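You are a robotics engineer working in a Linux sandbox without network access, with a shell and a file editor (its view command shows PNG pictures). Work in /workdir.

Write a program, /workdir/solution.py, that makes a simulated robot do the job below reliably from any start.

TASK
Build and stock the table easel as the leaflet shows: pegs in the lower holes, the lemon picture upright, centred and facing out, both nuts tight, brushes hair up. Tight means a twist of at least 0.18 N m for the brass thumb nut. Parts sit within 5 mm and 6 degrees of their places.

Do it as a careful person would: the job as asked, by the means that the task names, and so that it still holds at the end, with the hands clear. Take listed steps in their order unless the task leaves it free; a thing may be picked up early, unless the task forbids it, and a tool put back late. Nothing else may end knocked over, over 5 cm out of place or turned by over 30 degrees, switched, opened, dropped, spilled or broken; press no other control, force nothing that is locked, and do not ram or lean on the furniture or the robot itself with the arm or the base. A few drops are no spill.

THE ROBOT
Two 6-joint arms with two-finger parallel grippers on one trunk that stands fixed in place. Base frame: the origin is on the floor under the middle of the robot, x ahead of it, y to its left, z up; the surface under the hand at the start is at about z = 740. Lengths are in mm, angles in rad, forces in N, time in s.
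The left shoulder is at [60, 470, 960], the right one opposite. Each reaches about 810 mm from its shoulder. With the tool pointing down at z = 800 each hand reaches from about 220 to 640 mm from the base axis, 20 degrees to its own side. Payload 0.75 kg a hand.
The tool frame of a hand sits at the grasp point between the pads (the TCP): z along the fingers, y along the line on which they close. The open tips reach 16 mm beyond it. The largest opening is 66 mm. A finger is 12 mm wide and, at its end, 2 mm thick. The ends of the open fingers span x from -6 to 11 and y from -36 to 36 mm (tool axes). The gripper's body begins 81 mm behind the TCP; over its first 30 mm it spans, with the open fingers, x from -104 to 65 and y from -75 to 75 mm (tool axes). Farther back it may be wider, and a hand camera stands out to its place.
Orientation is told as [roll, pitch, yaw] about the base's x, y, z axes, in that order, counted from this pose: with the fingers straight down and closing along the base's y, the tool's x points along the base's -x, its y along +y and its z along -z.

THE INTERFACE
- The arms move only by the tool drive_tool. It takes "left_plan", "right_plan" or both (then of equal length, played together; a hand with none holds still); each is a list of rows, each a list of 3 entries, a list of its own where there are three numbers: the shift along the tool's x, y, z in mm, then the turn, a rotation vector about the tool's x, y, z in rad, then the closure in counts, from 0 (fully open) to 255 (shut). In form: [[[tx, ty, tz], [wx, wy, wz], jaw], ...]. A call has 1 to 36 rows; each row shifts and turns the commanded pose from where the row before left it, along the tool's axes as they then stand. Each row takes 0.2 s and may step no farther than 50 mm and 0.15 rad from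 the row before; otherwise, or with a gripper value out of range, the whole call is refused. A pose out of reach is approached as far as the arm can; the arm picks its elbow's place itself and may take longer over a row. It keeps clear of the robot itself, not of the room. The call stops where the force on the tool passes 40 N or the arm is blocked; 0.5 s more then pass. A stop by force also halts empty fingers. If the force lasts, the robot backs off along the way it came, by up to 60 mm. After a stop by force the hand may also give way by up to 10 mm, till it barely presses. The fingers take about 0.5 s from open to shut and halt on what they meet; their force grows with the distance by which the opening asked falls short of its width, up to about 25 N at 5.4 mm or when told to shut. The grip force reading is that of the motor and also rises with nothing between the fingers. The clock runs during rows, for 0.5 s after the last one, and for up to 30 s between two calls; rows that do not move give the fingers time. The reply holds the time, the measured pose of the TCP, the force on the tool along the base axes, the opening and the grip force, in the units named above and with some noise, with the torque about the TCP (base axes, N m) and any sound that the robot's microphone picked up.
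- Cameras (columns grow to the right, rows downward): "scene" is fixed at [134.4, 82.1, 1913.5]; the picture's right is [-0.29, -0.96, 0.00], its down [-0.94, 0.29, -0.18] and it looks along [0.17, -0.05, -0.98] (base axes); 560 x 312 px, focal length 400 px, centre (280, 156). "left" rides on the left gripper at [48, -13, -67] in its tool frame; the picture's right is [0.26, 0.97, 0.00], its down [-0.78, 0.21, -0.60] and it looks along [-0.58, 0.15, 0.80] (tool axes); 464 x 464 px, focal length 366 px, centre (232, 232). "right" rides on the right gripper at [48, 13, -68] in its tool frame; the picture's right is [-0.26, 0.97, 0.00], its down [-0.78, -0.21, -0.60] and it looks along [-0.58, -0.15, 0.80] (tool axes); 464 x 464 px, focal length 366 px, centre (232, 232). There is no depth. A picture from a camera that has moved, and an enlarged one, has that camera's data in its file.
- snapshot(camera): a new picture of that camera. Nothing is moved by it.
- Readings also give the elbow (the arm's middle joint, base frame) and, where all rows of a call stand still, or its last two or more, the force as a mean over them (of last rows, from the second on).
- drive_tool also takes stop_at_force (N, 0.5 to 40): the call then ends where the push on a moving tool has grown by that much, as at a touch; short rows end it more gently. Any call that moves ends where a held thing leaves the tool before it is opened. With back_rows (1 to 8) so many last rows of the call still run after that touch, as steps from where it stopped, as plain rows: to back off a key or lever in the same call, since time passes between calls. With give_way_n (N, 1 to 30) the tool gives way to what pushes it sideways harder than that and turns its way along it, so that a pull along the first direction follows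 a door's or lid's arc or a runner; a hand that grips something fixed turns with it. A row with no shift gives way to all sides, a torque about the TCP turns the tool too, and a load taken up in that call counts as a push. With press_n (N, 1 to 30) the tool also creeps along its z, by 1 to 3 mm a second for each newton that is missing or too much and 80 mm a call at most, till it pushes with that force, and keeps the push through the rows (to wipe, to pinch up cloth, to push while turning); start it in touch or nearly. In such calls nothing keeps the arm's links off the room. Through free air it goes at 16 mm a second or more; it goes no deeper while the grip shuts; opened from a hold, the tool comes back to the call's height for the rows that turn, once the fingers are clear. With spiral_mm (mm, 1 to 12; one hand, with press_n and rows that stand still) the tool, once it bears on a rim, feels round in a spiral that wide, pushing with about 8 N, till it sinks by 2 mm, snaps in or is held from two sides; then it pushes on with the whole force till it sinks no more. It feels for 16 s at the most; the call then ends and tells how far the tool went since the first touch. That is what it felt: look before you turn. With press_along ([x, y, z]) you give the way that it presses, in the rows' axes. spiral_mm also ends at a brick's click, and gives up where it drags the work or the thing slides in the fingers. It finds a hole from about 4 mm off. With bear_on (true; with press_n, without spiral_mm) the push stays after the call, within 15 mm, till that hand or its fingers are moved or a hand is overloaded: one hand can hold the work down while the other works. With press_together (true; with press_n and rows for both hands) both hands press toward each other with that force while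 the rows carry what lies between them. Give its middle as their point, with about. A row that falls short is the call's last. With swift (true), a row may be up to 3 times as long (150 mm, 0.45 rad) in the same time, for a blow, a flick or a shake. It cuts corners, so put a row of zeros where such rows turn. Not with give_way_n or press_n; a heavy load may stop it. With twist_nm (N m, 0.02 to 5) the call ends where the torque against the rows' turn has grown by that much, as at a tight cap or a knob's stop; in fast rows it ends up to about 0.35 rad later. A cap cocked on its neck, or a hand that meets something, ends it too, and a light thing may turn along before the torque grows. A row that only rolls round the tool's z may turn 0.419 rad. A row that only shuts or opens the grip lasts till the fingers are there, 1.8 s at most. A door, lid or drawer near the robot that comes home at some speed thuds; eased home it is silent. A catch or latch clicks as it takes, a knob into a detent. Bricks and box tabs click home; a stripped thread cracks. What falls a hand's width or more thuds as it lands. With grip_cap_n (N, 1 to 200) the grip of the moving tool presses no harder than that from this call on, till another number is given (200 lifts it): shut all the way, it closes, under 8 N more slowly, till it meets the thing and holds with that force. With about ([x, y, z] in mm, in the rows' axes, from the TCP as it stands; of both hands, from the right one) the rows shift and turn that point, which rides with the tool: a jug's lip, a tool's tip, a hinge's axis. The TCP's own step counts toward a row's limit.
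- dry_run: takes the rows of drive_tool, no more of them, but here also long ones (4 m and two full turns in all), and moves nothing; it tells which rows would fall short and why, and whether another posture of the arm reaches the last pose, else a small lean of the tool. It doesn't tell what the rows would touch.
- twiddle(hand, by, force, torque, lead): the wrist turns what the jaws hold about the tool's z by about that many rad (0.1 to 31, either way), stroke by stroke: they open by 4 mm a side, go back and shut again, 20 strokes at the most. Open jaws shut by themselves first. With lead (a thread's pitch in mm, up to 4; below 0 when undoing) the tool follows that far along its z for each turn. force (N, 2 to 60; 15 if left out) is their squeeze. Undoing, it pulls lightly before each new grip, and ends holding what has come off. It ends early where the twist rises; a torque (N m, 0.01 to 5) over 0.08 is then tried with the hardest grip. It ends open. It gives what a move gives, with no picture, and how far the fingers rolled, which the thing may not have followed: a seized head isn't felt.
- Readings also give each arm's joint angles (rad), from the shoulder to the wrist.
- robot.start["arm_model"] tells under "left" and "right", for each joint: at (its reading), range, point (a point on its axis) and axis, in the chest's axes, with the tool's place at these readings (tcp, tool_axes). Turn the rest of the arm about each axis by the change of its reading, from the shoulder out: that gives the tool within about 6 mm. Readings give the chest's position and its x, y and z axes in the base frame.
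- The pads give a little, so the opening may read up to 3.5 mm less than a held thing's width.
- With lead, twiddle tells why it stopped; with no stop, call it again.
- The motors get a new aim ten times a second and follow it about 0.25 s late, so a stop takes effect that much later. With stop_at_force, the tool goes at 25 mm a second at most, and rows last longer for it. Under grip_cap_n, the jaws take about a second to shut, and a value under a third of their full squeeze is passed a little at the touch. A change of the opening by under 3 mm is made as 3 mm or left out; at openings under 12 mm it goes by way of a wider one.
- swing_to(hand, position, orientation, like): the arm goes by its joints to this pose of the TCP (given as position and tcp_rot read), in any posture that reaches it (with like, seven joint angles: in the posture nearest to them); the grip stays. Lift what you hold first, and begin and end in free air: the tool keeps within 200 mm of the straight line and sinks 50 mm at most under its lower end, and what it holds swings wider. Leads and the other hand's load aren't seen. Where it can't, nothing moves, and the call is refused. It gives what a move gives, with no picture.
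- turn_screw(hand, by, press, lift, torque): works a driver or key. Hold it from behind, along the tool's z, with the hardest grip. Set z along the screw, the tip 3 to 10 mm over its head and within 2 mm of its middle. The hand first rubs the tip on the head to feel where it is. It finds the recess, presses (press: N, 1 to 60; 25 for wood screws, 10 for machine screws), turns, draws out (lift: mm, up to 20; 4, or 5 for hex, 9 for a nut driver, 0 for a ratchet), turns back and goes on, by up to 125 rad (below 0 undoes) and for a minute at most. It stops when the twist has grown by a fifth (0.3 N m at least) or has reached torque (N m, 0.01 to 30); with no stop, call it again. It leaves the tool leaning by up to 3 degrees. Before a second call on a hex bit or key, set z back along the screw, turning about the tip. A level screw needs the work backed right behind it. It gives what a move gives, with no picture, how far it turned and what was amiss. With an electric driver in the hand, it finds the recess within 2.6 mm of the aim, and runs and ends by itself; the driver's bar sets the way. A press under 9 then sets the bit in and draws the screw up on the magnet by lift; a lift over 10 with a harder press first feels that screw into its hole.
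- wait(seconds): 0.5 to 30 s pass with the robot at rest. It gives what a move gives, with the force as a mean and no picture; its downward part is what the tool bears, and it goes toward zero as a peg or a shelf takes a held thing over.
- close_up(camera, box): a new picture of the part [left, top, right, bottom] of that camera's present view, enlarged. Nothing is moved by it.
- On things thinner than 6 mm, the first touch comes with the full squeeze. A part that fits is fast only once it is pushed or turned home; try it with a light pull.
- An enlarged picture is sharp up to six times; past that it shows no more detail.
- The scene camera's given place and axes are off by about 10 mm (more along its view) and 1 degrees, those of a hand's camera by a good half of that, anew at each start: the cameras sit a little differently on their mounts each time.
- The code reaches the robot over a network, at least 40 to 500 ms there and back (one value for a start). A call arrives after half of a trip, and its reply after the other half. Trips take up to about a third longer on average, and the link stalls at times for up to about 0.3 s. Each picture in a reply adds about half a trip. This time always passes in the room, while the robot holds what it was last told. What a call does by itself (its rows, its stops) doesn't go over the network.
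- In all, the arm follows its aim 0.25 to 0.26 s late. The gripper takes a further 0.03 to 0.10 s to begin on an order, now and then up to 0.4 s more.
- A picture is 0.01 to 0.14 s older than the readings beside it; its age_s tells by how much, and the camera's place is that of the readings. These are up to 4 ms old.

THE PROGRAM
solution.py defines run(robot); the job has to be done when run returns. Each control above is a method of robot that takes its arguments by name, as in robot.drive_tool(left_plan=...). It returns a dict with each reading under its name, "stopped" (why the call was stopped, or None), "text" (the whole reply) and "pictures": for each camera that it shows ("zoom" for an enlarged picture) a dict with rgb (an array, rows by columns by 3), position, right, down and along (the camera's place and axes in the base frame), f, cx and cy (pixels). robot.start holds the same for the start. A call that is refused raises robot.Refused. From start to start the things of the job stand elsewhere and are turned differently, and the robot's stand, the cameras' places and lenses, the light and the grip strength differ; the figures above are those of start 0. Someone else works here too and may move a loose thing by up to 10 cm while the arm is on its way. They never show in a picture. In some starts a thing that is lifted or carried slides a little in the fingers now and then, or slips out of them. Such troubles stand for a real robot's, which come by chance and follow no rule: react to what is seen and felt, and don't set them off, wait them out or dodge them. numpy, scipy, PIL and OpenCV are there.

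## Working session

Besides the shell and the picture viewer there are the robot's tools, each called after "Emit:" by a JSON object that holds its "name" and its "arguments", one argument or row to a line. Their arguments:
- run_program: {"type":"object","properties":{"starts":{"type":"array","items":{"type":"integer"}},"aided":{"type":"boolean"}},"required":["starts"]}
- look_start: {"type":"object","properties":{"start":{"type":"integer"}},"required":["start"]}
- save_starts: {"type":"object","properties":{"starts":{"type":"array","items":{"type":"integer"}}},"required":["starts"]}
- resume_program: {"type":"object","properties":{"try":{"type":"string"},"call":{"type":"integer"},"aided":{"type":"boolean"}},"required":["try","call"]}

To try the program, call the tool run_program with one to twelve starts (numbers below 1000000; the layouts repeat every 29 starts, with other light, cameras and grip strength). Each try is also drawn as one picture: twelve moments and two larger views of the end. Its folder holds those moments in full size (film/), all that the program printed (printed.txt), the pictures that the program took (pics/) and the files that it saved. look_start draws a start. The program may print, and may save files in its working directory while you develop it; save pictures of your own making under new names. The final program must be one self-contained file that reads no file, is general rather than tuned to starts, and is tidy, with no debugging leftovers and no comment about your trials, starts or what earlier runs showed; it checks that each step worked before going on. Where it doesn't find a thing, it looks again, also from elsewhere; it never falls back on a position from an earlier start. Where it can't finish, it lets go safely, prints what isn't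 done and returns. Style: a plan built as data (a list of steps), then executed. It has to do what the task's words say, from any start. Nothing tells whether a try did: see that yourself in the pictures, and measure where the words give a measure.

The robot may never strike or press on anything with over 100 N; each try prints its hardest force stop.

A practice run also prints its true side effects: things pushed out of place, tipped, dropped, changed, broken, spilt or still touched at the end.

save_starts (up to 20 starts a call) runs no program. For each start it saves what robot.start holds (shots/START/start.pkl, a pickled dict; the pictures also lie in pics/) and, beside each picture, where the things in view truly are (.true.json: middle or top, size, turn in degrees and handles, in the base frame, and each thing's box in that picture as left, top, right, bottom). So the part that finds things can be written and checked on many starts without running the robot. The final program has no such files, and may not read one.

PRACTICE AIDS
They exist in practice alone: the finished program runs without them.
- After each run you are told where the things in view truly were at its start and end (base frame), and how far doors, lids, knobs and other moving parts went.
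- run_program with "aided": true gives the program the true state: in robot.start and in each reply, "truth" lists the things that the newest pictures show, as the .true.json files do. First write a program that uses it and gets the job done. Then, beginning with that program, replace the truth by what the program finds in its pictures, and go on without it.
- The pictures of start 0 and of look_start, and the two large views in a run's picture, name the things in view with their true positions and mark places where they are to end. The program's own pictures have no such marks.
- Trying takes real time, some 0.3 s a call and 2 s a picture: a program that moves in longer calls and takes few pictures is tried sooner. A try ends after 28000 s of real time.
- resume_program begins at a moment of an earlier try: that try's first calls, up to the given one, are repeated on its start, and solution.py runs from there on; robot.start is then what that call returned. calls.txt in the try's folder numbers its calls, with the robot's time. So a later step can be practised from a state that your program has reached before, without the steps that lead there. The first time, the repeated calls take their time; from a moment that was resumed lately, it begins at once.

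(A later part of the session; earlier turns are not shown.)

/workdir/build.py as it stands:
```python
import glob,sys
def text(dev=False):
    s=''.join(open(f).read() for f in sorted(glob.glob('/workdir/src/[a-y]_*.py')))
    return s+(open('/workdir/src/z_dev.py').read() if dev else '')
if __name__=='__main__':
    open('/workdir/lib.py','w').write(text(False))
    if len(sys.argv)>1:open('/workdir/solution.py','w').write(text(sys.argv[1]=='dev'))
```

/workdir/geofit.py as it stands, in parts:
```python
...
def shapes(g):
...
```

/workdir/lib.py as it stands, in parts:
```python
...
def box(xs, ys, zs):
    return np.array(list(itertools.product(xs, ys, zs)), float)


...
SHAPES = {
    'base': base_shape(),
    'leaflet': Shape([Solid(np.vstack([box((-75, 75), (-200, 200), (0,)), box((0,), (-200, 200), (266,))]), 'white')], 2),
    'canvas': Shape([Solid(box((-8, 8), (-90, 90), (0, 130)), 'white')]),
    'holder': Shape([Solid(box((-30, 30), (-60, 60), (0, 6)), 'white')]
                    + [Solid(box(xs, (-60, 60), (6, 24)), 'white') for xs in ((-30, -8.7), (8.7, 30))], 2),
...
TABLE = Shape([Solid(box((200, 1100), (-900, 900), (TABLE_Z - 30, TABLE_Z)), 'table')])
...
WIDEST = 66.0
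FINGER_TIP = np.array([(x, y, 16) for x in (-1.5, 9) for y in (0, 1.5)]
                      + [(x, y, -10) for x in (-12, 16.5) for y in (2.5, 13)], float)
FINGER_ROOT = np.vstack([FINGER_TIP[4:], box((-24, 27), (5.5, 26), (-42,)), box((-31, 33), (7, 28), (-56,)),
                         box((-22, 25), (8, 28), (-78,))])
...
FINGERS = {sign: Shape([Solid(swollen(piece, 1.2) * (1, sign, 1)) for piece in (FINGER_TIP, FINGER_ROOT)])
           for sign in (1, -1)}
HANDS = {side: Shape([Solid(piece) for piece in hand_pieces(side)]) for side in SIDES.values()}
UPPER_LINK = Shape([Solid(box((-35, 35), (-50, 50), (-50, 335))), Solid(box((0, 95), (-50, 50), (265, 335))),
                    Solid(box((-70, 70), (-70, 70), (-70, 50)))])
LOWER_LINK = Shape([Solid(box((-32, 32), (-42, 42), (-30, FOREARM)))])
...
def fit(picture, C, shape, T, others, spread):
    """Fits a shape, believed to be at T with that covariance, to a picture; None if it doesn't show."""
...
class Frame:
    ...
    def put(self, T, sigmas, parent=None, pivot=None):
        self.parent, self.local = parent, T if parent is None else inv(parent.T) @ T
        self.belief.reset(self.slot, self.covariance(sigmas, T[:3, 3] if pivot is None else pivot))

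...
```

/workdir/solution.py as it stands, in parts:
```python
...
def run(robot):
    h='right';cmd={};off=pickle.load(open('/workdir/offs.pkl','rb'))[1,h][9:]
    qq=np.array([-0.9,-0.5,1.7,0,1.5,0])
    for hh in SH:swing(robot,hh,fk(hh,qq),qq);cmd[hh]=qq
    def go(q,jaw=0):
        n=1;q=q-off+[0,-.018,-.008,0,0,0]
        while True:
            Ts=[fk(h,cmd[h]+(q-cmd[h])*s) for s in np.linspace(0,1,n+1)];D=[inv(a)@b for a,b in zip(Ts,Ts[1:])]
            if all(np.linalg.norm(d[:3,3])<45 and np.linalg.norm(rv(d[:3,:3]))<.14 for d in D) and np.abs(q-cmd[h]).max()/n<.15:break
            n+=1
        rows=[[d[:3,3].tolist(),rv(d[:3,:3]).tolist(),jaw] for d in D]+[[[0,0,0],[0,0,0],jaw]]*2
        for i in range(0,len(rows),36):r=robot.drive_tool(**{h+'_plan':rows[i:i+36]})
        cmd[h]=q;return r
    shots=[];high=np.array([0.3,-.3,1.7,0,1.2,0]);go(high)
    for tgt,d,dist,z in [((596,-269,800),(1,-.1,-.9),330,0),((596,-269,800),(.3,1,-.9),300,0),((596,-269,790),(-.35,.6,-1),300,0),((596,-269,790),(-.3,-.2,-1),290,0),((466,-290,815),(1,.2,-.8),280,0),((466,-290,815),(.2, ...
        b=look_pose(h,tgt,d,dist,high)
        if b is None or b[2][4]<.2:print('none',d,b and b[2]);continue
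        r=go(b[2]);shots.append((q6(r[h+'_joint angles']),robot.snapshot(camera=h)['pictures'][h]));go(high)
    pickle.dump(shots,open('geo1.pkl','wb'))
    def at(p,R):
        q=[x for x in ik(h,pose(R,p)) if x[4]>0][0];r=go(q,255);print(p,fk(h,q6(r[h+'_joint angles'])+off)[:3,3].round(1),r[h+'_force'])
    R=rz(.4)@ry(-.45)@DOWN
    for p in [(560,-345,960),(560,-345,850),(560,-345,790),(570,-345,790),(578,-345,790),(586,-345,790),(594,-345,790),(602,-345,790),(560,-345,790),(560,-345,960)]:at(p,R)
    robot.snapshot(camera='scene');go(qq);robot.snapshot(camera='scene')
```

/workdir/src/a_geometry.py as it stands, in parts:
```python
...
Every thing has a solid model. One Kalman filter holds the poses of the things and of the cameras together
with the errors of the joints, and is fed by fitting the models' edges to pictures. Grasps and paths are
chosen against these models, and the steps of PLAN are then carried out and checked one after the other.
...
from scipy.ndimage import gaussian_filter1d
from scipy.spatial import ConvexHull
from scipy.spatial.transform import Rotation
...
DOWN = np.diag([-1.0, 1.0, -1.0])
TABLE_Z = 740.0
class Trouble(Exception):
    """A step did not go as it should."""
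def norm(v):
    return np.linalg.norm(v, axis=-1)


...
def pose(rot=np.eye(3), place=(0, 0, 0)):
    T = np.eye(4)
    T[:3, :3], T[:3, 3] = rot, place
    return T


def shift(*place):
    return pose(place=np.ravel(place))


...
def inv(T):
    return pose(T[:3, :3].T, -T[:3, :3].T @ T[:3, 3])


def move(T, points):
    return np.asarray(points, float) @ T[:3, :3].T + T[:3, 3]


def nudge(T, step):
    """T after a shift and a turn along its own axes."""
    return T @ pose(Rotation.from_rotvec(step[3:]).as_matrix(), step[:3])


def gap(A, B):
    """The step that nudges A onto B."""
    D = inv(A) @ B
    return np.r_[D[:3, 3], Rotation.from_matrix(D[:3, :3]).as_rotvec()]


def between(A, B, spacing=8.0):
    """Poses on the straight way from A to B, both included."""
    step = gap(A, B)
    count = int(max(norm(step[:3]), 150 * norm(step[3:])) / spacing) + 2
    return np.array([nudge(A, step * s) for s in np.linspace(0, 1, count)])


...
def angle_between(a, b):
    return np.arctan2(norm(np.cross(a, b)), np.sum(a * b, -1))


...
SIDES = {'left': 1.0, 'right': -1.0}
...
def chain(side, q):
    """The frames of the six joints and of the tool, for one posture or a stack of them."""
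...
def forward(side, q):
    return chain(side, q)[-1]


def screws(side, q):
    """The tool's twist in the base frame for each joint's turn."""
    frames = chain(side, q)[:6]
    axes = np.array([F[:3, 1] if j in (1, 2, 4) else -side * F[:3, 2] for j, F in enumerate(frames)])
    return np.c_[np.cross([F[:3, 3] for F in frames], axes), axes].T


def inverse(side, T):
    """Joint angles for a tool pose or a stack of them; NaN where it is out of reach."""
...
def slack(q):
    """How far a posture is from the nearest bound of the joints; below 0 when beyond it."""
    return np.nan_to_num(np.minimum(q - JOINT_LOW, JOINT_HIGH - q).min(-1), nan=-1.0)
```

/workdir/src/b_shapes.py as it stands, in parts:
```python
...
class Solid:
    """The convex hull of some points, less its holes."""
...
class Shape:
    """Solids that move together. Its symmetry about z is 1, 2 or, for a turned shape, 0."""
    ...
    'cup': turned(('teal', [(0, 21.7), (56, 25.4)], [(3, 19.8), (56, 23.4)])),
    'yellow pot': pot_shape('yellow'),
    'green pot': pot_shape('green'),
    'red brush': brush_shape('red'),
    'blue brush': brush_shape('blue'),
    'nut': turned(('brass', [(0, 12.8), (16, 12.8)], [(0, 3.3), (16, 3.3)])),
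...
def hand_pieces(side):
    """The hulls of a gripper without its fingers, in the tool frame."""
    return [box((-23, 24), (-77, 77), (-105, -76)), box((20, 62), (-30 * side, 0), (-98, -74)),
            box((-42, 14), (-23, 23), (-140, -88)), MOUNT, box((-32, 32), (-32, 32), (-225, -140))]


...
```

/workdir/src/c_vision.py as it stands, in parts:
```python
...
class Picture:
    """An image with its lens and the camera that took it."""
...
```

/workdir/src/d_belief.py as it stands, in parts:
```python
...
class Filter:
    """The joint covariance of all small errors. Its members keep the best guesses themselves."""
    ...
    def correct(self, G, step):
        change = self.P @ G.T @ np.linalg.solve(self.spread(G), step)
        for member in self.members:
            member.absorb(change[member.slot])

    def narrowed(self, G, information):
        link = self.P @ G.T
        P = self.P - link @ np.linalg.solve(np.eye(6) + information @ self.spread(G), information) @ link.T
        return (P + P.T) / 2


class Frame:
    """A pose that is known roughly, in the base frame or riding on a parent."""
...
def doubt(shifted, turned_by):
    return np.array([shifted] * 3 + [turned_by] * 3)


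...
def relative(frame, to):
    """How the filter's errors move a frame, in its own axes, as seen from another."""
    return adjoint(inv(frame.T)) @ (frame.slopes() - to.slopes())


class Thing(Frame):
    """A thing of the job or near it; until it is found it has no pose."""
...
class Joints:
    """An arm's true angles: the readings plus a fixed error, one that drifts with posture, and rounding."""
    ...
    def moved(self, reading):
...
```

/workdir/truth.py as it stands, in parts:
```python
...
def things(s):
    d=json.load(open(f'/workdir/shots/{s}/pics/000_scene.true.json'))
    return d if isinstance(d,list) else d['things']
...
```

```bash
cd /workdir; cat > src/e_arm.py <<'E'


# ---------------------------------------------------------------- driving an arm

def joint_reading(reply, name):
    return np.delete(np.array(reply[name + '_joint angles'], float), 2)


def told_pose(shot):
    u, _, v = np.linalg.svd(np.array([shot['right'], shot['down'], shot['along']]).T)
    return pose(u @ v, shot['position'])


def hand_spheres(side):
    """Points with radii that cover a gripper and, apart from it, one finger."""
    def cover(pieces):
        skins = [Solid(points).skin(spacing) for points, spacing, _ in pieces]
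        return np.vstack([np.c_[skin, np.full(len(skin), piece[2])] for skin, piece in zip(skins, pieces)])
    return (cover([(piece, 16, 4) for piece in hand_pieces(side)]),
            cover([(FINGER_TIP, 5, 0), (FINGER_ROOT, 11, 1.5)]))


class Arm:
    """An arm with its gripper and camera. It offsets each command by the joints' sag and friction."""
    PARKED = np.array([-0.9, -0.5, 1.7, 0.0, 1.5, 0.0])
    MASSES = ((1, 0.8, (20, 0, 200)), (2, 0.7, (0, 0, 160)), (5, 0.9, (0, 0, 90)))
    SOFTNESS = np.array([0, 2.75, 2.55, 9, 4.5, 0]) / 1000
    FRICTION = np.array([4, 12, 6.5, 4, 4, 5]) / 1000

    def __init__(self, world, name):
        self.world, self.name, self.side = world, name, SIDES[name]
        start = world.robot.start
        self.joints = Joints(world.belief, self.side, joint_reading(start, name))
        self.camera = Frame(world.belief, name)
        self.camera.put(told_pose(start['pictures'][name]), doubt(5, 0.008), self.joints)
        self.hand, self.finger = hand_spheres(self.side)
        self.width, self.jaw, self.load = start[name + '_grip_width'], 0, None
        self.way, self.learned, self.sent = np.ones(6, int), np.zeros((2, 6)), None

    @property
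    def q(self):
        return self.joints.q

    @property
    def T(self):
        return self.joints.T

    def placed(self, q=None):
        """Its links and fingers as placed shapes."""
        frames = chain(self.side, self.q if q is None else q)
        return ([(UPPER_LINK, frames[1]), (LOWER_LINK, frames[2]), (HANDS[self.side], frames[6])]
                + [(FINGERS[sign], frames[6] @ shift(0, sign * self.width / 2, 0)) for sign in (1, -1)])

    def spheres(self, postures, opening):
        """Centres, for each posture, and radii of spheres that cover the arm."""
        frames, finger = chain(self.side, postures), self.finger + (0, opening / 2, 0, 0)
        links = [(6, np.vstack([self.hand, finger, finger * (1, -1, 1, 1)])),
                 (2, np.array([(0, 0, z, 46.0) for z in range(0, 301, 30)])),
                 (1, np.array([(0, 0, z, 55.0) for z in range(180, 301, 40)]))]
        centres = [points[:, :3] @ frames[k][:, :3, :3].transpose(0, 2, 1) + frames[k][:, None, :3, 3]
                   for k, points in links]
        return np.concatenate(centres, 1), np.concatenate([points[:, 3] for _, points in links])

    def sag(self, q):
        frames, S, torque = chain(self.side, q), screws(self.side, q), np.zeros(6)
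        for k, mass, centre in self.MASSES:
            torque[:k + 1] += 9.8e-3 * mass * (S[:3].T + np.cross(S[3:].T, move(frames[k], centre)))[:k + 1, 2]
        return self.SOFTNESS * torque

    def lag(self, q):
        """How far a command has to lead the joints, the way that they are going."""
        return self.sag(q) + self.FRICTION * self.way + self.learned[(self.way + 1) // 2, range(6)]

    def anchor(self):
        """Makes the commanded pose known by naming it."""
        q = self.joints.reading + self.sag(self.q)
        T = forward(self.side, q)
        try:
            self.world.call('swing_to', hand=self.name, position=T[:3, 3].tolist(), like=np.insert(q, 2, 0).tolist(),
                            orientation=Rotation.from_matrix(T[:3, :3] @ DOWN).as_euler('xyz').tolist())
        except self.world.robot.Refused:
            pass
        self.sent = q

    def send(self, commands, **options):
        rows, last = [], forward(self.side, self.sent)
        for T in forward(self.side, np.array(commands)):
            step = gap(last, T)
            parts = int(max(norm(step[:3]) / 49, norm(step[3:]) / 0.148)) + 1
            for here in [nudge(last, step * (k + 1) / parts) for k in range(parts)]:
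                row, last = gap(last, here), here
                rows.append([row[:3].tolist(), row[3:].tolist(), self.jaw])
        self.sent = commands[-1]
        for k in range(0, len(rows), 36):
            stopped = self.world.call('drive_tool', **{self.name + '_plan': rows[k:k + 36]}, **options)['stopped']
            if stopped:
                self.anchor()
                raise Trouble(f'the {self.name} arm was stopped: {stopped}')

    def follow(self, path, pace=35.0, touching=False):
        """Goes through the postures of a path, by at most pace mm a row."""
        path = np.vstack([self.q, path])
        tools, turns = forward(self.side, path), np.abs(np.diff(path, axis=0))
        strides = np.maximum(norm(np.diff(tools[:, :3, 3], axis=0)), 260 * norm(turns))
        run = np.r_[0, np.cumsum(strides + 1e-6)]
        for count in itertools.count(1):
            ramp = np.minimum(np.minimum(np.arange(count) + 1, count - np.arange(count)), max(1, pace / 8))
            if run[-1] * ramp.max() / ramp.sum() <= pace:
                break
        stops = np.r_[0, np.cumsum(ramp)] / ramp.sum() * run[-1]
        postures = np.array([np.interp(stops, run, column) for column in path.T]).T
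        commands = []
        for q, change in zip(postures, np.diff(postures, axis=0)[[0, *range(count)]]):
            self.way = np.where(np.abs(change) > 0.0004 / count, np.sign(change), self.way).astype(int)
            commands.append(q - self.joints.errors[:2].sum(0) + self.lag(q))
        self.send(commands + commands[-1:])
        excess = self.sent - self.joints.reading - self.lag(self.q)
        if np.abs(excess).max() > 0.09:
            self.anchor()
            raise Trouble(f'the {self.name} arm did not get where it was sent')
        if not touching:
            used = (self.way + 1) // 2, range(6)
            self.learned[used] = np.clip(self.learned[used] + excess * (0.8 if run[-1] < 40 else 0.4), -0.014, 0.014)

    def go(self, T, pace=12.0, touching=False):
        """Takes the tool to a pose in a straight line."""
        path = inverse(self.side, between(self.T, T))[1:]
        if slack(path).min() < -0.09 or np.abs(np.diff(np.vstack([self.q, path]), axis=0)).max() > 0.5:
            raise Trouble(f'the {self.name} arm cannot go straight there')
        self.follow(path, pace, touching)

    def off_by(self, T):
        step = gap(self.T, T)
        return max(norm(step[:3]), 80 * norm(step[3:]))

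    def settle(self, T, within=1.0):
        """Goes to a pose and corrects until the readings agree."""
        for _ in range(5):
            if self.off_by(T) > within:
                self.go(T)

    def open(self, width):
        self.jaw = int(round(255 * (1 - np.clip(width, 0, WIDEST) / WIDEST)))
        self.send([self.sent] * 2)

    def shut(self, force):
        self.jaw = 255
        self.send([self.sent] * 5, grip_cap_n=force)
E
cat > src/f_world.py <<'E'


# ---------------------------------------------------------------- the world: looking and keeping clear

THINGS = {'base': 'base', 'leaflet': 'leaflet', 'canvas': 'canvas', 'holder': 'holder', 'rack': 'rack',
          'ledge': 'ledge', 'upright 1': 'upright', 'upright 2': 'upright', 'rail': 'rail', 'clamp': 'clamp',
          'cup': 'cup', 'yellow pot': 'yellow pot', 'green pot': 'green pot', 'red brush': 'red brush',
          'blue brush': 'blue brush', 'nut 1': 'nut', 'nut 2': 'nut', 'peg 1': 'peg', 'peg 2': 'peg'}
PLATFORM = Shape([Solid(box((-200, 170), (-900, 900), (600, 845)))]
                 + [Solid(box((-20, 140), (y - 80, y + 80), (845, 1010))) for y in (-470, 470)])
UNSEEN = Shape([Solid(box((200, 1100), (-900, 900), (TABLE_Z, TABLE_Z + 160)))])


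class World:
    """The robot, the things on the table and what the pictures tell of them."""

    def __init__(self, robot):
        self.robot, self.belief, self.random = robot, Filter(), np.random.default_rng(0)
        self.arms = [Arm(self, name) for name in SIDES]
        self.things = {name: Thing(self.belief, name, kind) for name, kind in THINGS.items()}
        self.scene = Frame(self.belief, 'scene')
        self.scene.put(told_pose(robot.start['pictures']['scene']), [8, 8, 14] + [0.015] * 3)
        self.lenses = {name: Picture(None, shot['rgb'], shot['f'], (shot['cx'], shot['cy']))
                       for name, shot in robot.start['pictures'].items()}
        self.surveyed = False

    def __getitem__(self, name):
        return self.things[name]

    def other(self, arm):
        return self.arms[arm is self.arms[0]]

    def call(self, control, **arguments):
        reply = getattr(self.robot, control)(**arguments)
        for arm in self.arms:
            if arm.name + '_joint angles' in reply:
                reading, arm.width = joint_reading(reply, arm.name), reply[arm.name + '_grip_width']
                if arm.name + '_plan' in arguments or np.abs(reading - arm.joints.reading).max() > 1e-4:
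                    arm.joints.moved(reading)
        return reply

    def placed(self, without=()):
        return [(thing.shape, thing.T) for thing in self.things.values() if thing.found and thing not in without]

    def backdrop(self, without=()):
        """All that a camera may see."""
        return self.placed(without) + [(TABLE, np.eye(4))] + [part for arm in self.arms for part in arm.placed()]

    def window(self, camera, C, points):
        """The part of a camera's view, as left, top, right and bottom, that shows some points enlarged."""
        lens = self.lenses[camera.name]
        pixels = np.clip(lens.pixels(move(inv(C), points)), 0, lens.size)
        share = np.clip(((np.ptp(pixels, axis=0) + 16) / lens.size).max(), 1 / 6 if camera is self.scene else 1 / 4, 1)
        corner = np.clip((pixels.min(0) + pixels.max(0) - share * lens.size) / 2, 0, (1 - share) * lens.size)
        return np.rint(np.r_[corner, corner + share * lens.size]).astype(int).tolist()

    def shoot(self, camera, window=None):
        if window is None or window[2] - window[0] > 0.8 * self.lenses[camera.name].size[0]:
            shot = self.call('snapshot', camera=camera.name)['pictures'][camera.name]
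        else:
            shot = self.call('close_up', camera=camera.name, box=window)['pictures']['zoom']
        return Picture(camera, shot['rgb'], shot['f'], (shot['cx'], shot['cy']))

    def panorama(self, tiles=3):
        """The scene camera's whole view, pieced together from enlarged parts."""
        lens = self.lenses['scene']
        whole = Picture(self.scene, np.zeros((*(tiles * lens.size[::-1]), 3), np.uint8), tiles * lens.focal,
                        tiles * (lens.centre + 0.5))
        for column, row in itertools.product(range(tiles), repeat=2):
            corners = np.r_[np.floor(lens.size * (column, row) / tiles), np.ceil(lens.size * (column + 1, row + 1) / tiles)]
            part = self.shoot(self.scene, corners.astype(int).tolist())
            scale = whole.focal / part.focal
            warp = np.c_[np.eye(2) * scale, whole.centre - scale * part.centre]
            laid = cv2.warpAffine(part.rgb, warp, tuple(whole.size), flags=cv2.INTER_CUBIC, borderMode=cv2.BORDER_REPLICATE)
            left, top, right, bottom = (tiles * corners).astype(int)
            whole.rgb[top:bottom, left:right] = laid[top:bottom, left:right]
        return whole

    def measure(self, picture, thing, least=0.55):
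        """Corrects the belief by a thing's edges in a picture. True if seen, False if missed, None if hidden."""
        for again in (True, True, False):
            G = relative(thing, picture.camera)
            found = fit(picture, picture.camera.T, thing.shape, thing.T, self.backdrop([thing]), self.belief.spread(G))
            if found is None:
                return None
            if found.quality < least or found.support < 12:
                return False if found.support < 25 * found.quality or found.quality < least else None
            step = gap(thing.T, found.T)
            self.belief.correct(G, step)
            if not again or norm(step[:3]) < 4 and norm(step[3:]) < 0.03:
                self.belief.P = self.belief.narrowed(G, found.information)
                return True

    def look(self, camera, things, points=None):
        """Measures things in a new picture, enlarged around the points if any are given."""
        picture = self.shoot(camera, None if points is None else self.window(camera, camera.T, points))
        return {thing: self.measure(picture, thing) for thing in things if thing.found}

    def obstacles(self, arm, without=()):
        unseen = [] if self.surveyed else [(UNSEEN, np.eye(4))]
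        return self.placed([arm.load, *without]) + self.other(arm).placed() + [(PLATFORM, np.eye(4))] + unseen


def clearance(points, radii, obstacles, most=30.0):
    """For each set of spheres, its least distance from the table and the obstacles, up to a most."""
    least = np.minimum((points[..., 2] - radii).min(1) - TABLE_Z, most)
    low, high = (points - radii[:, None]).min(1) - most, (points + radii[:, None]).max(1) + most
    for shape, T in obstacles:
        corners = move(T, box(*zip(shape.low, shape.high)))
        sets = np.flatnonzero(((low < corners.max(0)) & (high > corners.min(0))).all(1) & (least > -3))
        local = (points[sets] - T[:3, 3]) @ T[:3, :3]
        i, j = np.nonzero(np.maximum(shape.low - local, local - shape.high).max(2) - radii < least[sets, None])
        if len(i):
            distance = np.min([solid.distance(local[i, j]) for solid in shape.solids], 0)
            np.minimum.at(least, sets[i], distance - radii[j])
    return least


def arm_clearance(arm, postures, obstacles, opening=None, laden=False):
    """The clearance of an arm, and of its load if laden, in each posture."""
    points, radii = arm.spheres(postures, arm.width if opening is None else opening)
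    if laden and arm.load:
        skin, tools = move(arm.load.local, SKINS[arm.load.kind]), forward(arm.side, postures)
        points = np.concatenate([points, skin @ tools[:, :3, :3].transpose(0, 2, 1) + tools[:, None, :3, 3]], 1)
        radii = np.r_[radii, np.zeros(len(skin))]
    return clearance(points, radii, obstacles)


SKINS = {kind: shape.skin(max(6, shape.radius / 10)) for kind, shape in SHAPES.items()}
KEPT_UPRIGHT = ('cup', 'yellow pot', 'green pot')


def route(arm, goal, margin=18.0):
    """Postures that take an arm to a goal posture clear of everything, by way of random ones if need be."""
    world, start = arm.world, arm.q
    obstacles, weights = world.obstacles(arm), np.array([550, 500, 400, 130, 220, 110])
    ends = arm_clearance(arm, np.array([start, goal]), obstacles, laden=True) - 1.5

    def lean(postures):
        if arm.load is None or arm.load.kind not in KEPT_UPRIGHT:
            return np.zeros(len(postures))
        return angle_between((forward(arm.side, postures) @ arm.load.local)[:, :3, 2], Z)

    def passable(postures):
        room = [end + 0.08 * norm((postures - q) * weights) for end, q in zip(ends, (start, goal))]
        return ((arm_clearance(arm, postures, obstacles, laden=True) >= np.minimum(np.minimum(*room), margin))
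                & (lean(postures) < lean(np.array([start, goal])).max() + 0.5))

    def leg(a, b):
        return np.linspace(a, b, int(norm((b - a) * weights) / 18) + 2)

    nodes, verdicts = np.array([start, goal]), {}
    for spread in (0, 0.4, 0.6, 1, 1, 1.5, 2):
        share = np.clip(world.random.uniform(-0.3, 1.3, (60 if spread else 0, 1)), 0, 1)
        extra = start + share * (goal - start) + spread * (
            world.random.normal(0, (0.2, 0.25, 0.3, 0.35, 0.3, 0.35), (len(share), 6)) - (0, 0.3, 0, 0, 0, 0))
        extra = extra[slack(extra) > 0]
        nodes = np.vstack([nodes, extra[passable(extra)]]) if len(extra) else nodes
        lengths = norm((nodes[:, None] - nodes) * weights) + 120
        for (i, j), passed in verdicts.items():
            lengths[i, j] = lengths[j, i] = lengths[i, j] if passed else np.inf
        for _ in range(60):
            before = dijkstra(lengths, indices=1, return_predecessors=True)[1]
            if before[0] < 0:
                break
            way = [0]
            while way[-1] != 1:
                way.append(before[way[-1]])
            for i, j in zip(way, way[1:]):
                if (i, j) not in verdicts:
                    verdicts[i, j] = passable(leg(nodes[i], nodes[j])).all()
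                if not verdicts[i, j]:
                    lengths[i, j] = lengths[j, i] = np.inf
                    break
            else:
                return [leg(nodes[i], nodes[j]) for i, j in zip(way, way[1:])]
    raise Trouble(f'no way was found for the {arm.name} arm')


def travel(arm, goal):
    if np.abs(goal - arm.q).max() > 0.02:
        for leg in route(arm, goal):
            arm.follow(leg[1:], 30.0 if arm.load else 40.0)


def park(*arms):
    for arm in arms:
        travel(arm, Arm.PARKED)
E
sed -i 's/^from scipy.spatial import ConvexHull/from scipy.sparse.csgraph import dijkstra\nfrom scipy.spatial import ConvexHull/' src/a_geometry.py
cat > src/z_dev.py <<'E'


import pickle
def run(robot):
    w=World(robot)
    for arm in w.arms:arm.anchor()
    park(*w.arms)
    r=robot.snapshot(camera='scene');print(list(r.keys())[:6]);truth=r['truth'];small=r['pictures']['scene']
    p=w.panorama()
    pickle.dump(dict(rgb=p.rgb,f=p.focal,c=p.centre+.5,truth=truth,start=robot.start,q=[a.joints.reading for a in w.arms]),open('pan.pkl','wb'))
    print([(t['centre'],t['size'],t['yaw']) for t in truth if t['name']=='leaflet'])
E
python3 build.py dev; python3 -c "import lib"
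```

```text
(no output)
```

Emit:
{"name": "run_program", "arguments": {
  "starts": [2,3,9,11,12,14,15,16],
  "aided": true
}}

```text
start 2: the program ran to its end; ended at 16 s after 14 calls; force stops 0; side effects: none; picture: runs/013_start2/film.png
truly, at the start (base frame, mm): easel upright middle [429.0, 322.0, 747.0], turned -86.0 degrees; ledge peg middle [504.0, -401.0, 763.0], turned 162.0 degrees; easel upright middle [434.0, 373.0, 747.0], turned -89.0 degrees; ledge peg middle [369.0, -394.0, 763.0], turned 0.0 degrees; canvas ledge middle [454.0, 450.0, 750.0], turned 7.0 degrees; small lemon canvas middle [701.0, -142.0, 811.0], turned -54.0 degrees; canvas clamp middle [385.0, -131.0, 750.0], turned -3.0 degrees; easel head rail middle [547.0, 597.0, 747.0], turned -158.0 degrees; teal water cup middle [304.0, -241.0, 768.0], turned -91.0 degrees; little yellow pot middle [297.0, 2.0, 760.0], turned 87.0 degrees; little green pot middle [378.0, -228.0, 760.0], turned -163.0 degrees; short red brush middle [462.0, -323.0, 819.0], turned -94.0 degrees; short blue brush middle [464.0, -283.0, 819.0], turned -94.0 degrees; brass thumb nut middle [551.0, -269.0, 748.0], turned -65.0 degrees; brass thumb nut middle [719.0, -286.0, 748.0], turned 15.0 degrees; peg holder middle [466.0, -263.0, 752.0], turned -94.0 degrees
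truly, at the end (base frame, mm): easel upright middle [429.0, 322.0, 747.0], turned -86.0 degrees; ledge peg middle [504.0, -401.0, 763.0], turned 162.0 degrees; easel upright middle [434.0, 373.0, 747.0], turned -89.0 degrees; ledge peg middle [369.0, -394.0, 763.0], turned 0.0 degrees; canvas ledge middle [454.0, 450.0, 750.0], turned 7.0 degrees; small lemon canvas middle [701.0, -142.0, 811.0], turned -54.0 degrees; canvas clamp middle [385.0, -131.0, 750.0], turned -3.0 degrees; easel head rail middle [547.0, 597.0, 747.0], turned -158.0 degrees; teal water cup middle [304.0, -241.0, 768.0], turned -91.0 degrees; little yellow pot middle [297.0, 2.0, 760.0], turned 87.0 degrees; little green pot middle [378.0, -228.0, 760.0], turned -163.0 degrees; short red brush middle [462.0, -323.0, 819.0], turned -94.0 degrees; short blue brush middle [464.0, -283.0, 819.0], turned -94.0 degrees; brass thumb nut middle [551.0, -269.0, 748.0], turned -65.0 degrees; brass thumb nut middle [719.0, -286.0, 748.0], turned 15.0 degrees
['stopped', 'text', 'taken', 'truth', 'pictures']
[]

start 3: the program ran to its end; ended at 13 s after 14 calls; force stops 0; side effects: none; picture: runs/013_start3/film.png
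truly, at the start (base frame, mm): easel upright middle [420.0, 325.0, 747.0], turned -92.0 degrees; ledge peg middle [475.0, -390.0, 763.0], turned -39.0 degrees; easel upright middle [452.0, 371.0, 747.0], turned -89.0 degrees; ledge peg middle [376.0, 67.0, 763.0], turned -140.0 degrees; canvas ledge middle [464.0, 555.0, 750.0], turned -173.0 degrees; small lemon canvas middle [703.0, -208.0, 811.0], turned -87.0 degrees; canvas clamp middle [406.0, -127.0, 750.0], turned 1.0 degrees; easel head rail middle [461.0, 462.0, 747.0], turned -168.0 degrees; teal water cup middle [318.0, -356.0, 768.0], turned 56.0 degrees; little yellow pot middle [393.0, -63.0, 760.0], turned 85.0 degrees; little green pot middle [315.0, 167.0, 760.0], turned 75.0 degrees; short red brush middle [492.0, -329.0, 819.0], turned -86.0 degrees; short blue brush middle [489.0, -289.0, 819.0], turned -86.0 degrees; brass thumb nut middle [575.0, -387.0, 748.0], turned 165.0 degrees; brass thumb nut middle [347.0, -250.0, 748.0], turned -168.0 degrees; easel base middle [514.0, 100.0, 767.0], turned -90.0 degrees
truly, at the end (base frame, mm): easel upright middle [420.0, 325.0, 747.0], turned -92.0 degrees; ledge peg middle [475.0, -390.0, 763.0], turned -39.0 degrees; easel upright middle [452.0, 371.0, 747.0], turned -89.0 degrees; ledge peg middle [376.0, 67.0, 763.0], turned -140.0 degrees; canvas ledge middle [464.0, 555.0, 750.0], turned -173.0 degrees; small lemon canvas middle [703.0, -208.0, 811.0], turned -87.0 degrees; canvas clamp middle [406.0, -127.0, 750.0], turned 1.0 degrees; easel head rail middle [461.0, 462.0, 747.0], turned -168.0 degrees; teal water cup middle [318.0, -356.0, 768.0], turned 56.0 degrees; little yellow pot middle [393.0, -63.0, 760.0], turned 85.0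 degrees; little green pot middle [315.0, 167.0, 760.0], turned 75.0 degrees; short red brush middle [492.0, -329.0, 819.0], turned -86.0 degrees; short blue brush middle [489.0, -289.0, 819.0], turned -86.0 degrees; brass thumb nut middle [575.0, -387.0, 748.0], turned 165.0 degrees; brass thumb nut middle [347.0, -250.0, 748.0], turned -168.0 degrees
['stopped', 'text', 'taken', 'truth', 'pictures']
[]

start 9: the program ran to its end; ended at 17 s after 14 calls; force stops 0; side effects: none; picture: runs/013_start9/film.png
truly, at the start (base frame, mm): easel upright middle [461.0, 364.0, 747.0], turned -93.0 degrees; ledge peg middle [497.0, -73.0, 763.0], turned -120.0 degrees; easel upright middle [477.0, 420.0, 747.0], turned -90.0 degrees; canvas ledge middle [385.0, 648.0, 750.0], turned 144.0 degrees; small lemon canvas middle [635.0, -165.0, 811.0], turned -79.0 degrees; canvas clamp middle [371.0, -94.0, 750.0], turned 7.0 degrees; easel head rail middle [404.0, 490.0, 747.0], turned 175.0 degrees; teal water cup middle [385.0, -327.0, 768.0], turned -91.0 degrees; little yellow pot middle [608.0, -312.0, 760.0], turned 74.0 degrees; little green pot middle [336.0, -180.0, 760.0], turned -105.0 degrees; short red brush middle [482.0, -293.0, 819.0], turned -84.0 degrees; short blue brush middle [478.0, -253.0, 819.0], turned -84.0 degrees; brass thumb nut middle [328.0, -274.0, 748.0], turned 25.0 degrees; brass thumb nut middle [570.0, -56.0, 748.0], turned 22.0 degrees; peg holder middle [476.0, -233.0, 752.0], turned -84.0 degrees; easel base middle [514.0, 150.0, 767.0], turned -90.0 degrees
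truly, at the end (base frame, mm): easel upright middle [461.0, 364.0, 747.0], turned -93.0 degrees; easel upright middle [477.0, 420.0, 747.0], turned -90.0 degrees; canvas ledge middle [385.0, 648.0, 750.0], turned 144.0 degrees; small lemon canvas middle [635.0, -165.0, 811.0], turned -79.0 degrees; canvas clamp middle [371.0, -94.0, 750.0], turned 7.0 degrees; easel head rail middle [404.0, 490.0, 747.0], turned 175.0 degrees; teal water cup middle [385.0, -327.0, 768.0], turned -91.0 degrees; little yellow pot middle [608.0, -312.0, 760.0], turned 74.0 degrees; little green pot middle [336.0, -180.0, 760.0], turned -105.0 degrees; short blue brush middle [478.0, -253.0, 819.0], turned -84.0 degrees
['stopped', 'text', 'taken', 'truth', 'pictures']
[]

start 11: the program ran to its end; ended at 19 s after 14 calls; force stops 0; side effects: none; picture: runs/013_start11/film.png
truly, at the start (base frame, mm): easel upright middle [486.0, 279.0, 747.0], turned -86.0 degrees; ledge peg middle [455.0, -106.0, 763.0], turned -1.0 degrees; easel upright middle [498.0, 341.0, 747.0], turned -94.0 degrees; ledge peg middle [392.0, -511.0, 763.0], turned -162.0 degrees; canvas ledge middle [448.0, 477.0, 750.0], turned 162.0 degrees; small lemon canvas middle [744.0, -158.0, 811.0], turned -115.0 degrees; canvas clamp middle [393.0, 101.0, 750.0], turned -124.0 degrees; easel head rail middle [494.0, 390.0, 747.0], turned 0.0 degrees; teal water cup middle [589.0, -440.0, 768.0], turned -157.0 degrees; little yellow pot middle [389.0, -150.0, 760.0], turned -15.0 degrees; little green pot middle [449.0, -198.0, 760.0], turned -150.0 degrees; short red brush middle [542.0, -356.0, 819.0], turned -81.0 degrees; short blue brush middle [536.0, -317.0, 819.0], turned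 -81.0 degrees; brass thumb nut middle [444.0, -316.0, 748.0], turned -102.0 degrees; brass thumb nut middle [360.0, -218.0, 748.0], turned 135.0 degrees; easel base middle [564.0, 50.0, 767.0], turned -90.0 degrees
truly, at the end (base frame, mm): easel upright middle [486.0, 279.0, 747.0], turned -86.0 degrees; easel upright middle [498.0, 341.0, 747.0], turned -94.0 degrees; ledge peg middle [392.0, -511.0, 763.0], turned -162.0 degrees; canvas ledge middle [448.0, 477.0, 750.0], turned 162.0 degrees; small lemon canvas middle [744.0, -158.0, 811.0], turned -115.0 degrees; canvas clamp middle [393.0, 101.0, 750.0], turned -124.0 degrees; easel head rail middle [494.0, 390.0, 747.0], turned 0.0 degrees; teal water cup middle [589.0, -440.0, 768.0], turned -157.0 degrees; little yellow pot middle [389.0, -150.0, 760.0], turned -15.0 degrees; little green pot middle [449.0, -198.0, 760.0], turned -150.0 degrees; brass thumb nut middle [360.0, -218.0, 748.0], turned 135.0 degrees
['stopped', 'text', 'taken', 'truth', 'pictures']
[]

start 12: the program ran to its end; ended at 18 s after 14 calls; force stops 0; side effects: none; picture: runs/013_start12/film.png
truly, at the start (base frame, mm): easel upright middle [409.0, 181.0, 747.0], turned -93.0 degrees; ledge peg middle [339.0, -321.0, 763.0], turned 166.0 degrees; easel upright middle [389.0, 240.0, 747.0], turned -84.0 degrees; ledge peg middle [593.0, -109.0, 763.0], turned 64.0 degrees; canvas ledge middle [438.0, 421.0, 750.0], turned 25.0 degrees; small lemon canvas middle [562.0, -412.0, 811.0], turned -89.0 degrees; canvas clamp middle [324.0, 17.0, 750.0], turned -86.0 degrees; easel head rail middle [306.0, 314.0, 747.0], turned -3.0 degrees; teal water cup middle [324.0, -605.0, 768.0], turned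 -146.0 degrees; little yellow pot middle [331.0, -117.0, 760.0], turned 125.0 degrees; little green pot middle [294.0, -437.0, 760.0], turned -28.0 degrees; short red brush middle [423.0, -394.0, 819.0], turned -84.0 degrees; short blue brush middle [419.0, -354.0, 819.0], turned -84.0 degrees; brass thumb nut middle [493.0, -368.0, 748.0], turned -25.0 degrees; brass thumb nut middle [301.0, -292.0, 748.0], turned 100.0 degrees; easel base middle [464.0, -50.0, 767.0], turned -90.0 degrees
truly, at the end (base frame, mm): easel upright middle [409.0, 181.0, 747.0], turned -93.0 degrees; ledge peg middle [339.0, -321.0, 763.0], turned 166.0 degrees; easel upright middle [389.0, 240.0, 747.0], turned -84.0 degrees; ledge peg middle [593.0, -109.0, 763.0], turned 64.0 degrees; canvas ledge middle [438.0, 421.0, 750.0], turned 25.0 degrees; small lemon canvas middle [562.0, -412.0, 811.0], turned -89.0 degrees; canvas clamp middle [324.0, 17.0, 750.0], turned -86.0 degrees; easel head rail middle [306.0, 314.0, 747.0], turned -3.0 degrees; teal water cup middle [324.0, -605.0, 768.0], turned -146.0 degrees; little yellow pot middle [331.0, -117.0, 760.0], turned 125.0 degrees; little green pot middle [294.0, -437.0, 760.0], turned -28.0 degrees; short red brush middle [423.0, -394.0, 819.0], turned -84.0 degrees; short blue brush middle [419.0, -354.0, 819.0], turned -84.0 degrees; brass thumb nut middle [493.0, -368.0, 748.0], turned -25.0 degrees; brass thumb nut middle [301.0, -292.0, 748.0], turned 100.0 degrees
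['stopped', 'text', 'taken', 'truth', 'pictures']
[]

start 14: the program ran to its end; ended at 16 s after 14 calls; force stops 0; side effects: none; picture: runs/013_start14/film.png
truly, at the start (base frame, mm): easel upright middle [446.0, 373.0, 747.0], turned -88.0 degrees; ledge peg middle [627.0, -170.0, 763.0], turned -45.0 degrees; easel upright middle [398.0, 418.0, 747.0], turned -92.0 degrees; ledge peg middle [277.0, -48.0, 763.0], turned 135.0 degrees; canvas ledge middle [385.0, 620.0, 750.0], turned 157.0 degrees; small lemon canvas middle [694.0, -109.0, 811.0], turned -82.0 degrees; canvas clamp middle [362.0, 93.0, 750.0], turned -69.0 degrees; easel head rail middle [451.0, 491.0, 747.0], turned 160.0 degrees; teal water cup middle [361.0, -286.0, 768.0], turned 35.0 degrees; little yellow pot middle [329.0, -63.0, 760.0], turned -61.0 degrees; little green pot middle [342.0, -404.0, 760.0], turned 180.0 degrees; short red brush middle [473.0, -268.0, 819.0], turned -87.0 degrees; short blue brush middle [471.0, -228.0, 819.0], turned -87.0 degrees; brass thumb nut middle [380.0, -148.0, 748.0], turned 108.0 degrees; brass thumb nut middle [640.0, -349.0, 748.0], turned -88.0 degrees; easel base middle [514.0, 150.0, 767.0], turned -90.0 degrees
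truly, at the end (base frame, mm): easel upright middle [446.0, 373.0, 747.0], turned -88.0 degrees; ledge peg middle [627.0, -170.0, 763.0], turned -45.0 degrees; easel upright middle [398.0, 418.0, 747.0], turned -92.0 degrees; ledge peg middle [277.0, -48.0, 763.0], turned 135.0 degrees; canvas ledge middle [385.0, 620.0, 750.0], turned 157.0 degrees; small lemon canvas middle [694.0, -109.0, 811.0], turned -82.0 degrees; canvas clamp middle [362.0, 93.0, 750.0], turned -69.0 degrees; easel head rail middle [451.0, 491.0, 747.0], turned 160.0 degrees; teal water cup middle [361.0, -286.0, 768.0], turned 35.0 degrees; little yellow pot middle [329.0, -63.0, 760.0], turned -61.0 degrees; little green pot middle [342.0, -404.0, 760.0], turned 180.0 degrees; short red brush middle [473.0, -268.0, 819.0], turned -87.0 degrees; short blue brush middle [471.0, -228.0, 819.0], turned -87.0 degrees; brass thumb nut middle [380.0, -148.0, 748.0], turned 108.0 degrees; brass thumb nut middle [640.0, -349.0, 748.0], turned -88.0 degrees
['stopped', 'text', 'taken', 'truth', 'pictures']
[]

start 15: the program ran to its end; ended at 14 s after 14 calls; force stops 0; side effects: none; picture: runs/013_start15/film.png
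truly, at the start (base frame, mm): easel upright middle [492.0, 274.0, 747.0], turned -87.0 degrees; easel upright middle [525.0, 321.0, 747.0], turned -89.0 degrees; ledge peg middle [672.0, -414.0, 763.0], turned 95.0 degrees; canvas ledge middle [565.0, 524.0, 750.0], turned -4.0 degrees; small lemon canvas middle [683.0, -279.0, 811.0], turned -121.0 degrees; canvas clamp middle [489.0, -184.0, 750.0], turned 0.0 degrees; easel head rail middle [569.0, 379.0, 747.0], turned 174.0 degrees; teal water cup middle [397.0, -487.0, 768.0], turned 70.0 degrees; little yellow pot middle [413.0, 21.0, 760.0], turned 134.0 degrees; little green pot middle [497.0, -285.0, 760.0], turned 67.0 degrees; short red brush middle [569.0, -375.0, 819.0], turned -90.0 degrees; short blue brush middle [569.0, -335.0, 819.0], turned -90.0 degrees; brass thumb nut middle [447.0, -100.0, 748.0], turned -180.0 degrees; brass thumb nut middle [480.0, -400.0, 748.0], turned -11.0 degrees; easel base middle [614.0, 50.0, 767.0], turned -90.0 degrees
truly, at the end (base frame, mm): easel upright middle [492.0, 274.0, 747.0], turned -87.0 degrees; easel upright middle [525.0, 321.0, 747.0], turned -89.0 degrees; ledge peg middle [672.0, -414.0, 763.0], turned 95.0 degrees; canvas ledge middle [565.0, 524.0, 750.0], turned -4.0 degrees; small lemon canvas middle [683.0, -279.0, 811.0], turned -121.0 degrees; canvas clamp middle [489.0, -184.0, 750.0], turned 0.0 degrees; easel head rail middle [569.0, 379.0, 747.0], turned 174.0 degrees; teal water cup middle [397.0, -487.0, 768.0], turned 70.0 degrees; little yellow pot middle [413.0, 21.0, 760.0], turned 134.0 degrees; little green pot middle [497.0, -285.0, 760.0], turned 67.0 degrees; short red brush middle [569.0, -375.0, 819.0], turned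 -90.0 degrees; short blue brush middle [569.0, -335.0, 819.0], turned -90.0 degrees; brass thumb nut middle [447.0, -100.0, 748.0], turned -180.0 degrees; brass thumb nut middle [480.0, -400.0, 748.0], turned -11.0 degrees
['stopped', 'text', 'taken', 'truth', 'pictures']
[]

start 16: the program ran to its end; ended at 14 s after 14 calls; force stops 0; side effects: none; picture: runs/013_start16/film.png
truly, at the start (base frame, mm): easel upright middle [450.0, 417.0, 747.0], turned -87.0 degrees; ledge peg middle [632.0, 205.0, 763.0], turned -112.0 degrees; easel upright middle [457.0, 472.0, 747.0], turned -91.0 degrees; ledge peg middle [524.0, -74.0, 763.0], turned -86.0 degrees; canvas ledge middle [403.0, 685.0, 750.0], turned -90.0 degrees; small lemon canvas middle [662.0, -68.0, 811.0], turned -78.0 degrees; canvas clamp middle [360.0, -45.0, 750.0], turned -8.0 degrees; easel head rail middle [461.0, 545.0, 747.0], turned 178.0 degrees; teal water cup middle [307.0, -156.0, 768.0], turned -149.0 degrees; little yellow pot middle [627.0, -300.0, 760.0], turned 15.0 degrees; little green pot middle [323.0, 136.0, 760.0], turned -6.0 degrees; short red brush middle [432.0, -246.0, 819.0], turned -89.0 degrees; short blue brush middle [431.0, -206.0, 819.0], turned -89.0 degrees; brass thumb nut middle [635.0, 66.0, 748.0], turned 70.0 degrees; brass thumb nut middle [345.0, -260.0, 748.0], turned 58.0 degrees; peg holder middle [430.0, -186.0, 752.0], turned -89.0 degrees
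truly, at the end (base frame, mm): easel upright middle [450.0, 417.0, 747.0], turned -87.0 degrees; ledge peg middle [632.0, 205.0, 763.0], turned -112.0 degrees; easel upright middle [457.0, 472.0, 747.0], turned -91.0 degrees; ledge peg middle [524.0, -74.0, 763.0], turned -86.0 degrees; canvas ledge middle [403.0, 685.0, 750.0], turned -90.0 degrees; small lemon canvas middle [662.0, -68.0, 811.0], turned -78.0 degrees; canvas clamp middle [360.0, -45.0, 750.0], turned -8.0 degrees; easel head rail middle [461.0, 545.0, 747.0], turned 178.0 degrees; teal water cup middle [307.0, -156.0, 768.0], turned -149.0 degrees; little yellow pot middle [627.0, -300.0, 760.0], turned 15.0 degrees; little green pot middle [323.0, 136.0, 760.0], turned -6.0 degrees; short red brush middle [432.0, -246.0, 819.0], turned -89.0 degrees; short blue brush middle [431.0, -206.0, 819.0], turned -89.0 degrees; brass thumb nut middle [635.0, 66.0, 748.0], turned 70.0 degrees; brass thumb nut middle [345.0, -260.0, 748.0], turned 58.0 degrees
['stopped', 'text', 'taken', 'truth', 'pictures']
[]
```

```bash
cd /workdir; python3 -c "
import pickle,numpy as np,cv2
from PIL import Image
ims=[cv2.resize(pickle.load(open(f'runs/013_start{s}/pan.pkl','rb'))['rgb'],None,fx=.5,fy=.5,interpolation=cv2.INTER_AREA) for s in (3,9,16,15)]
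Image.fromarray(np.vstack([np.hstack(ims[:2]),np.hstack(ims[2:])])).save('v/a.png')"; grep -h -o "leaflet[^;]*" runs/*/printed.txt | head -3;  grep -l leaflet shots/*/pics/*.true.json | head
```

```text
(no output)
```

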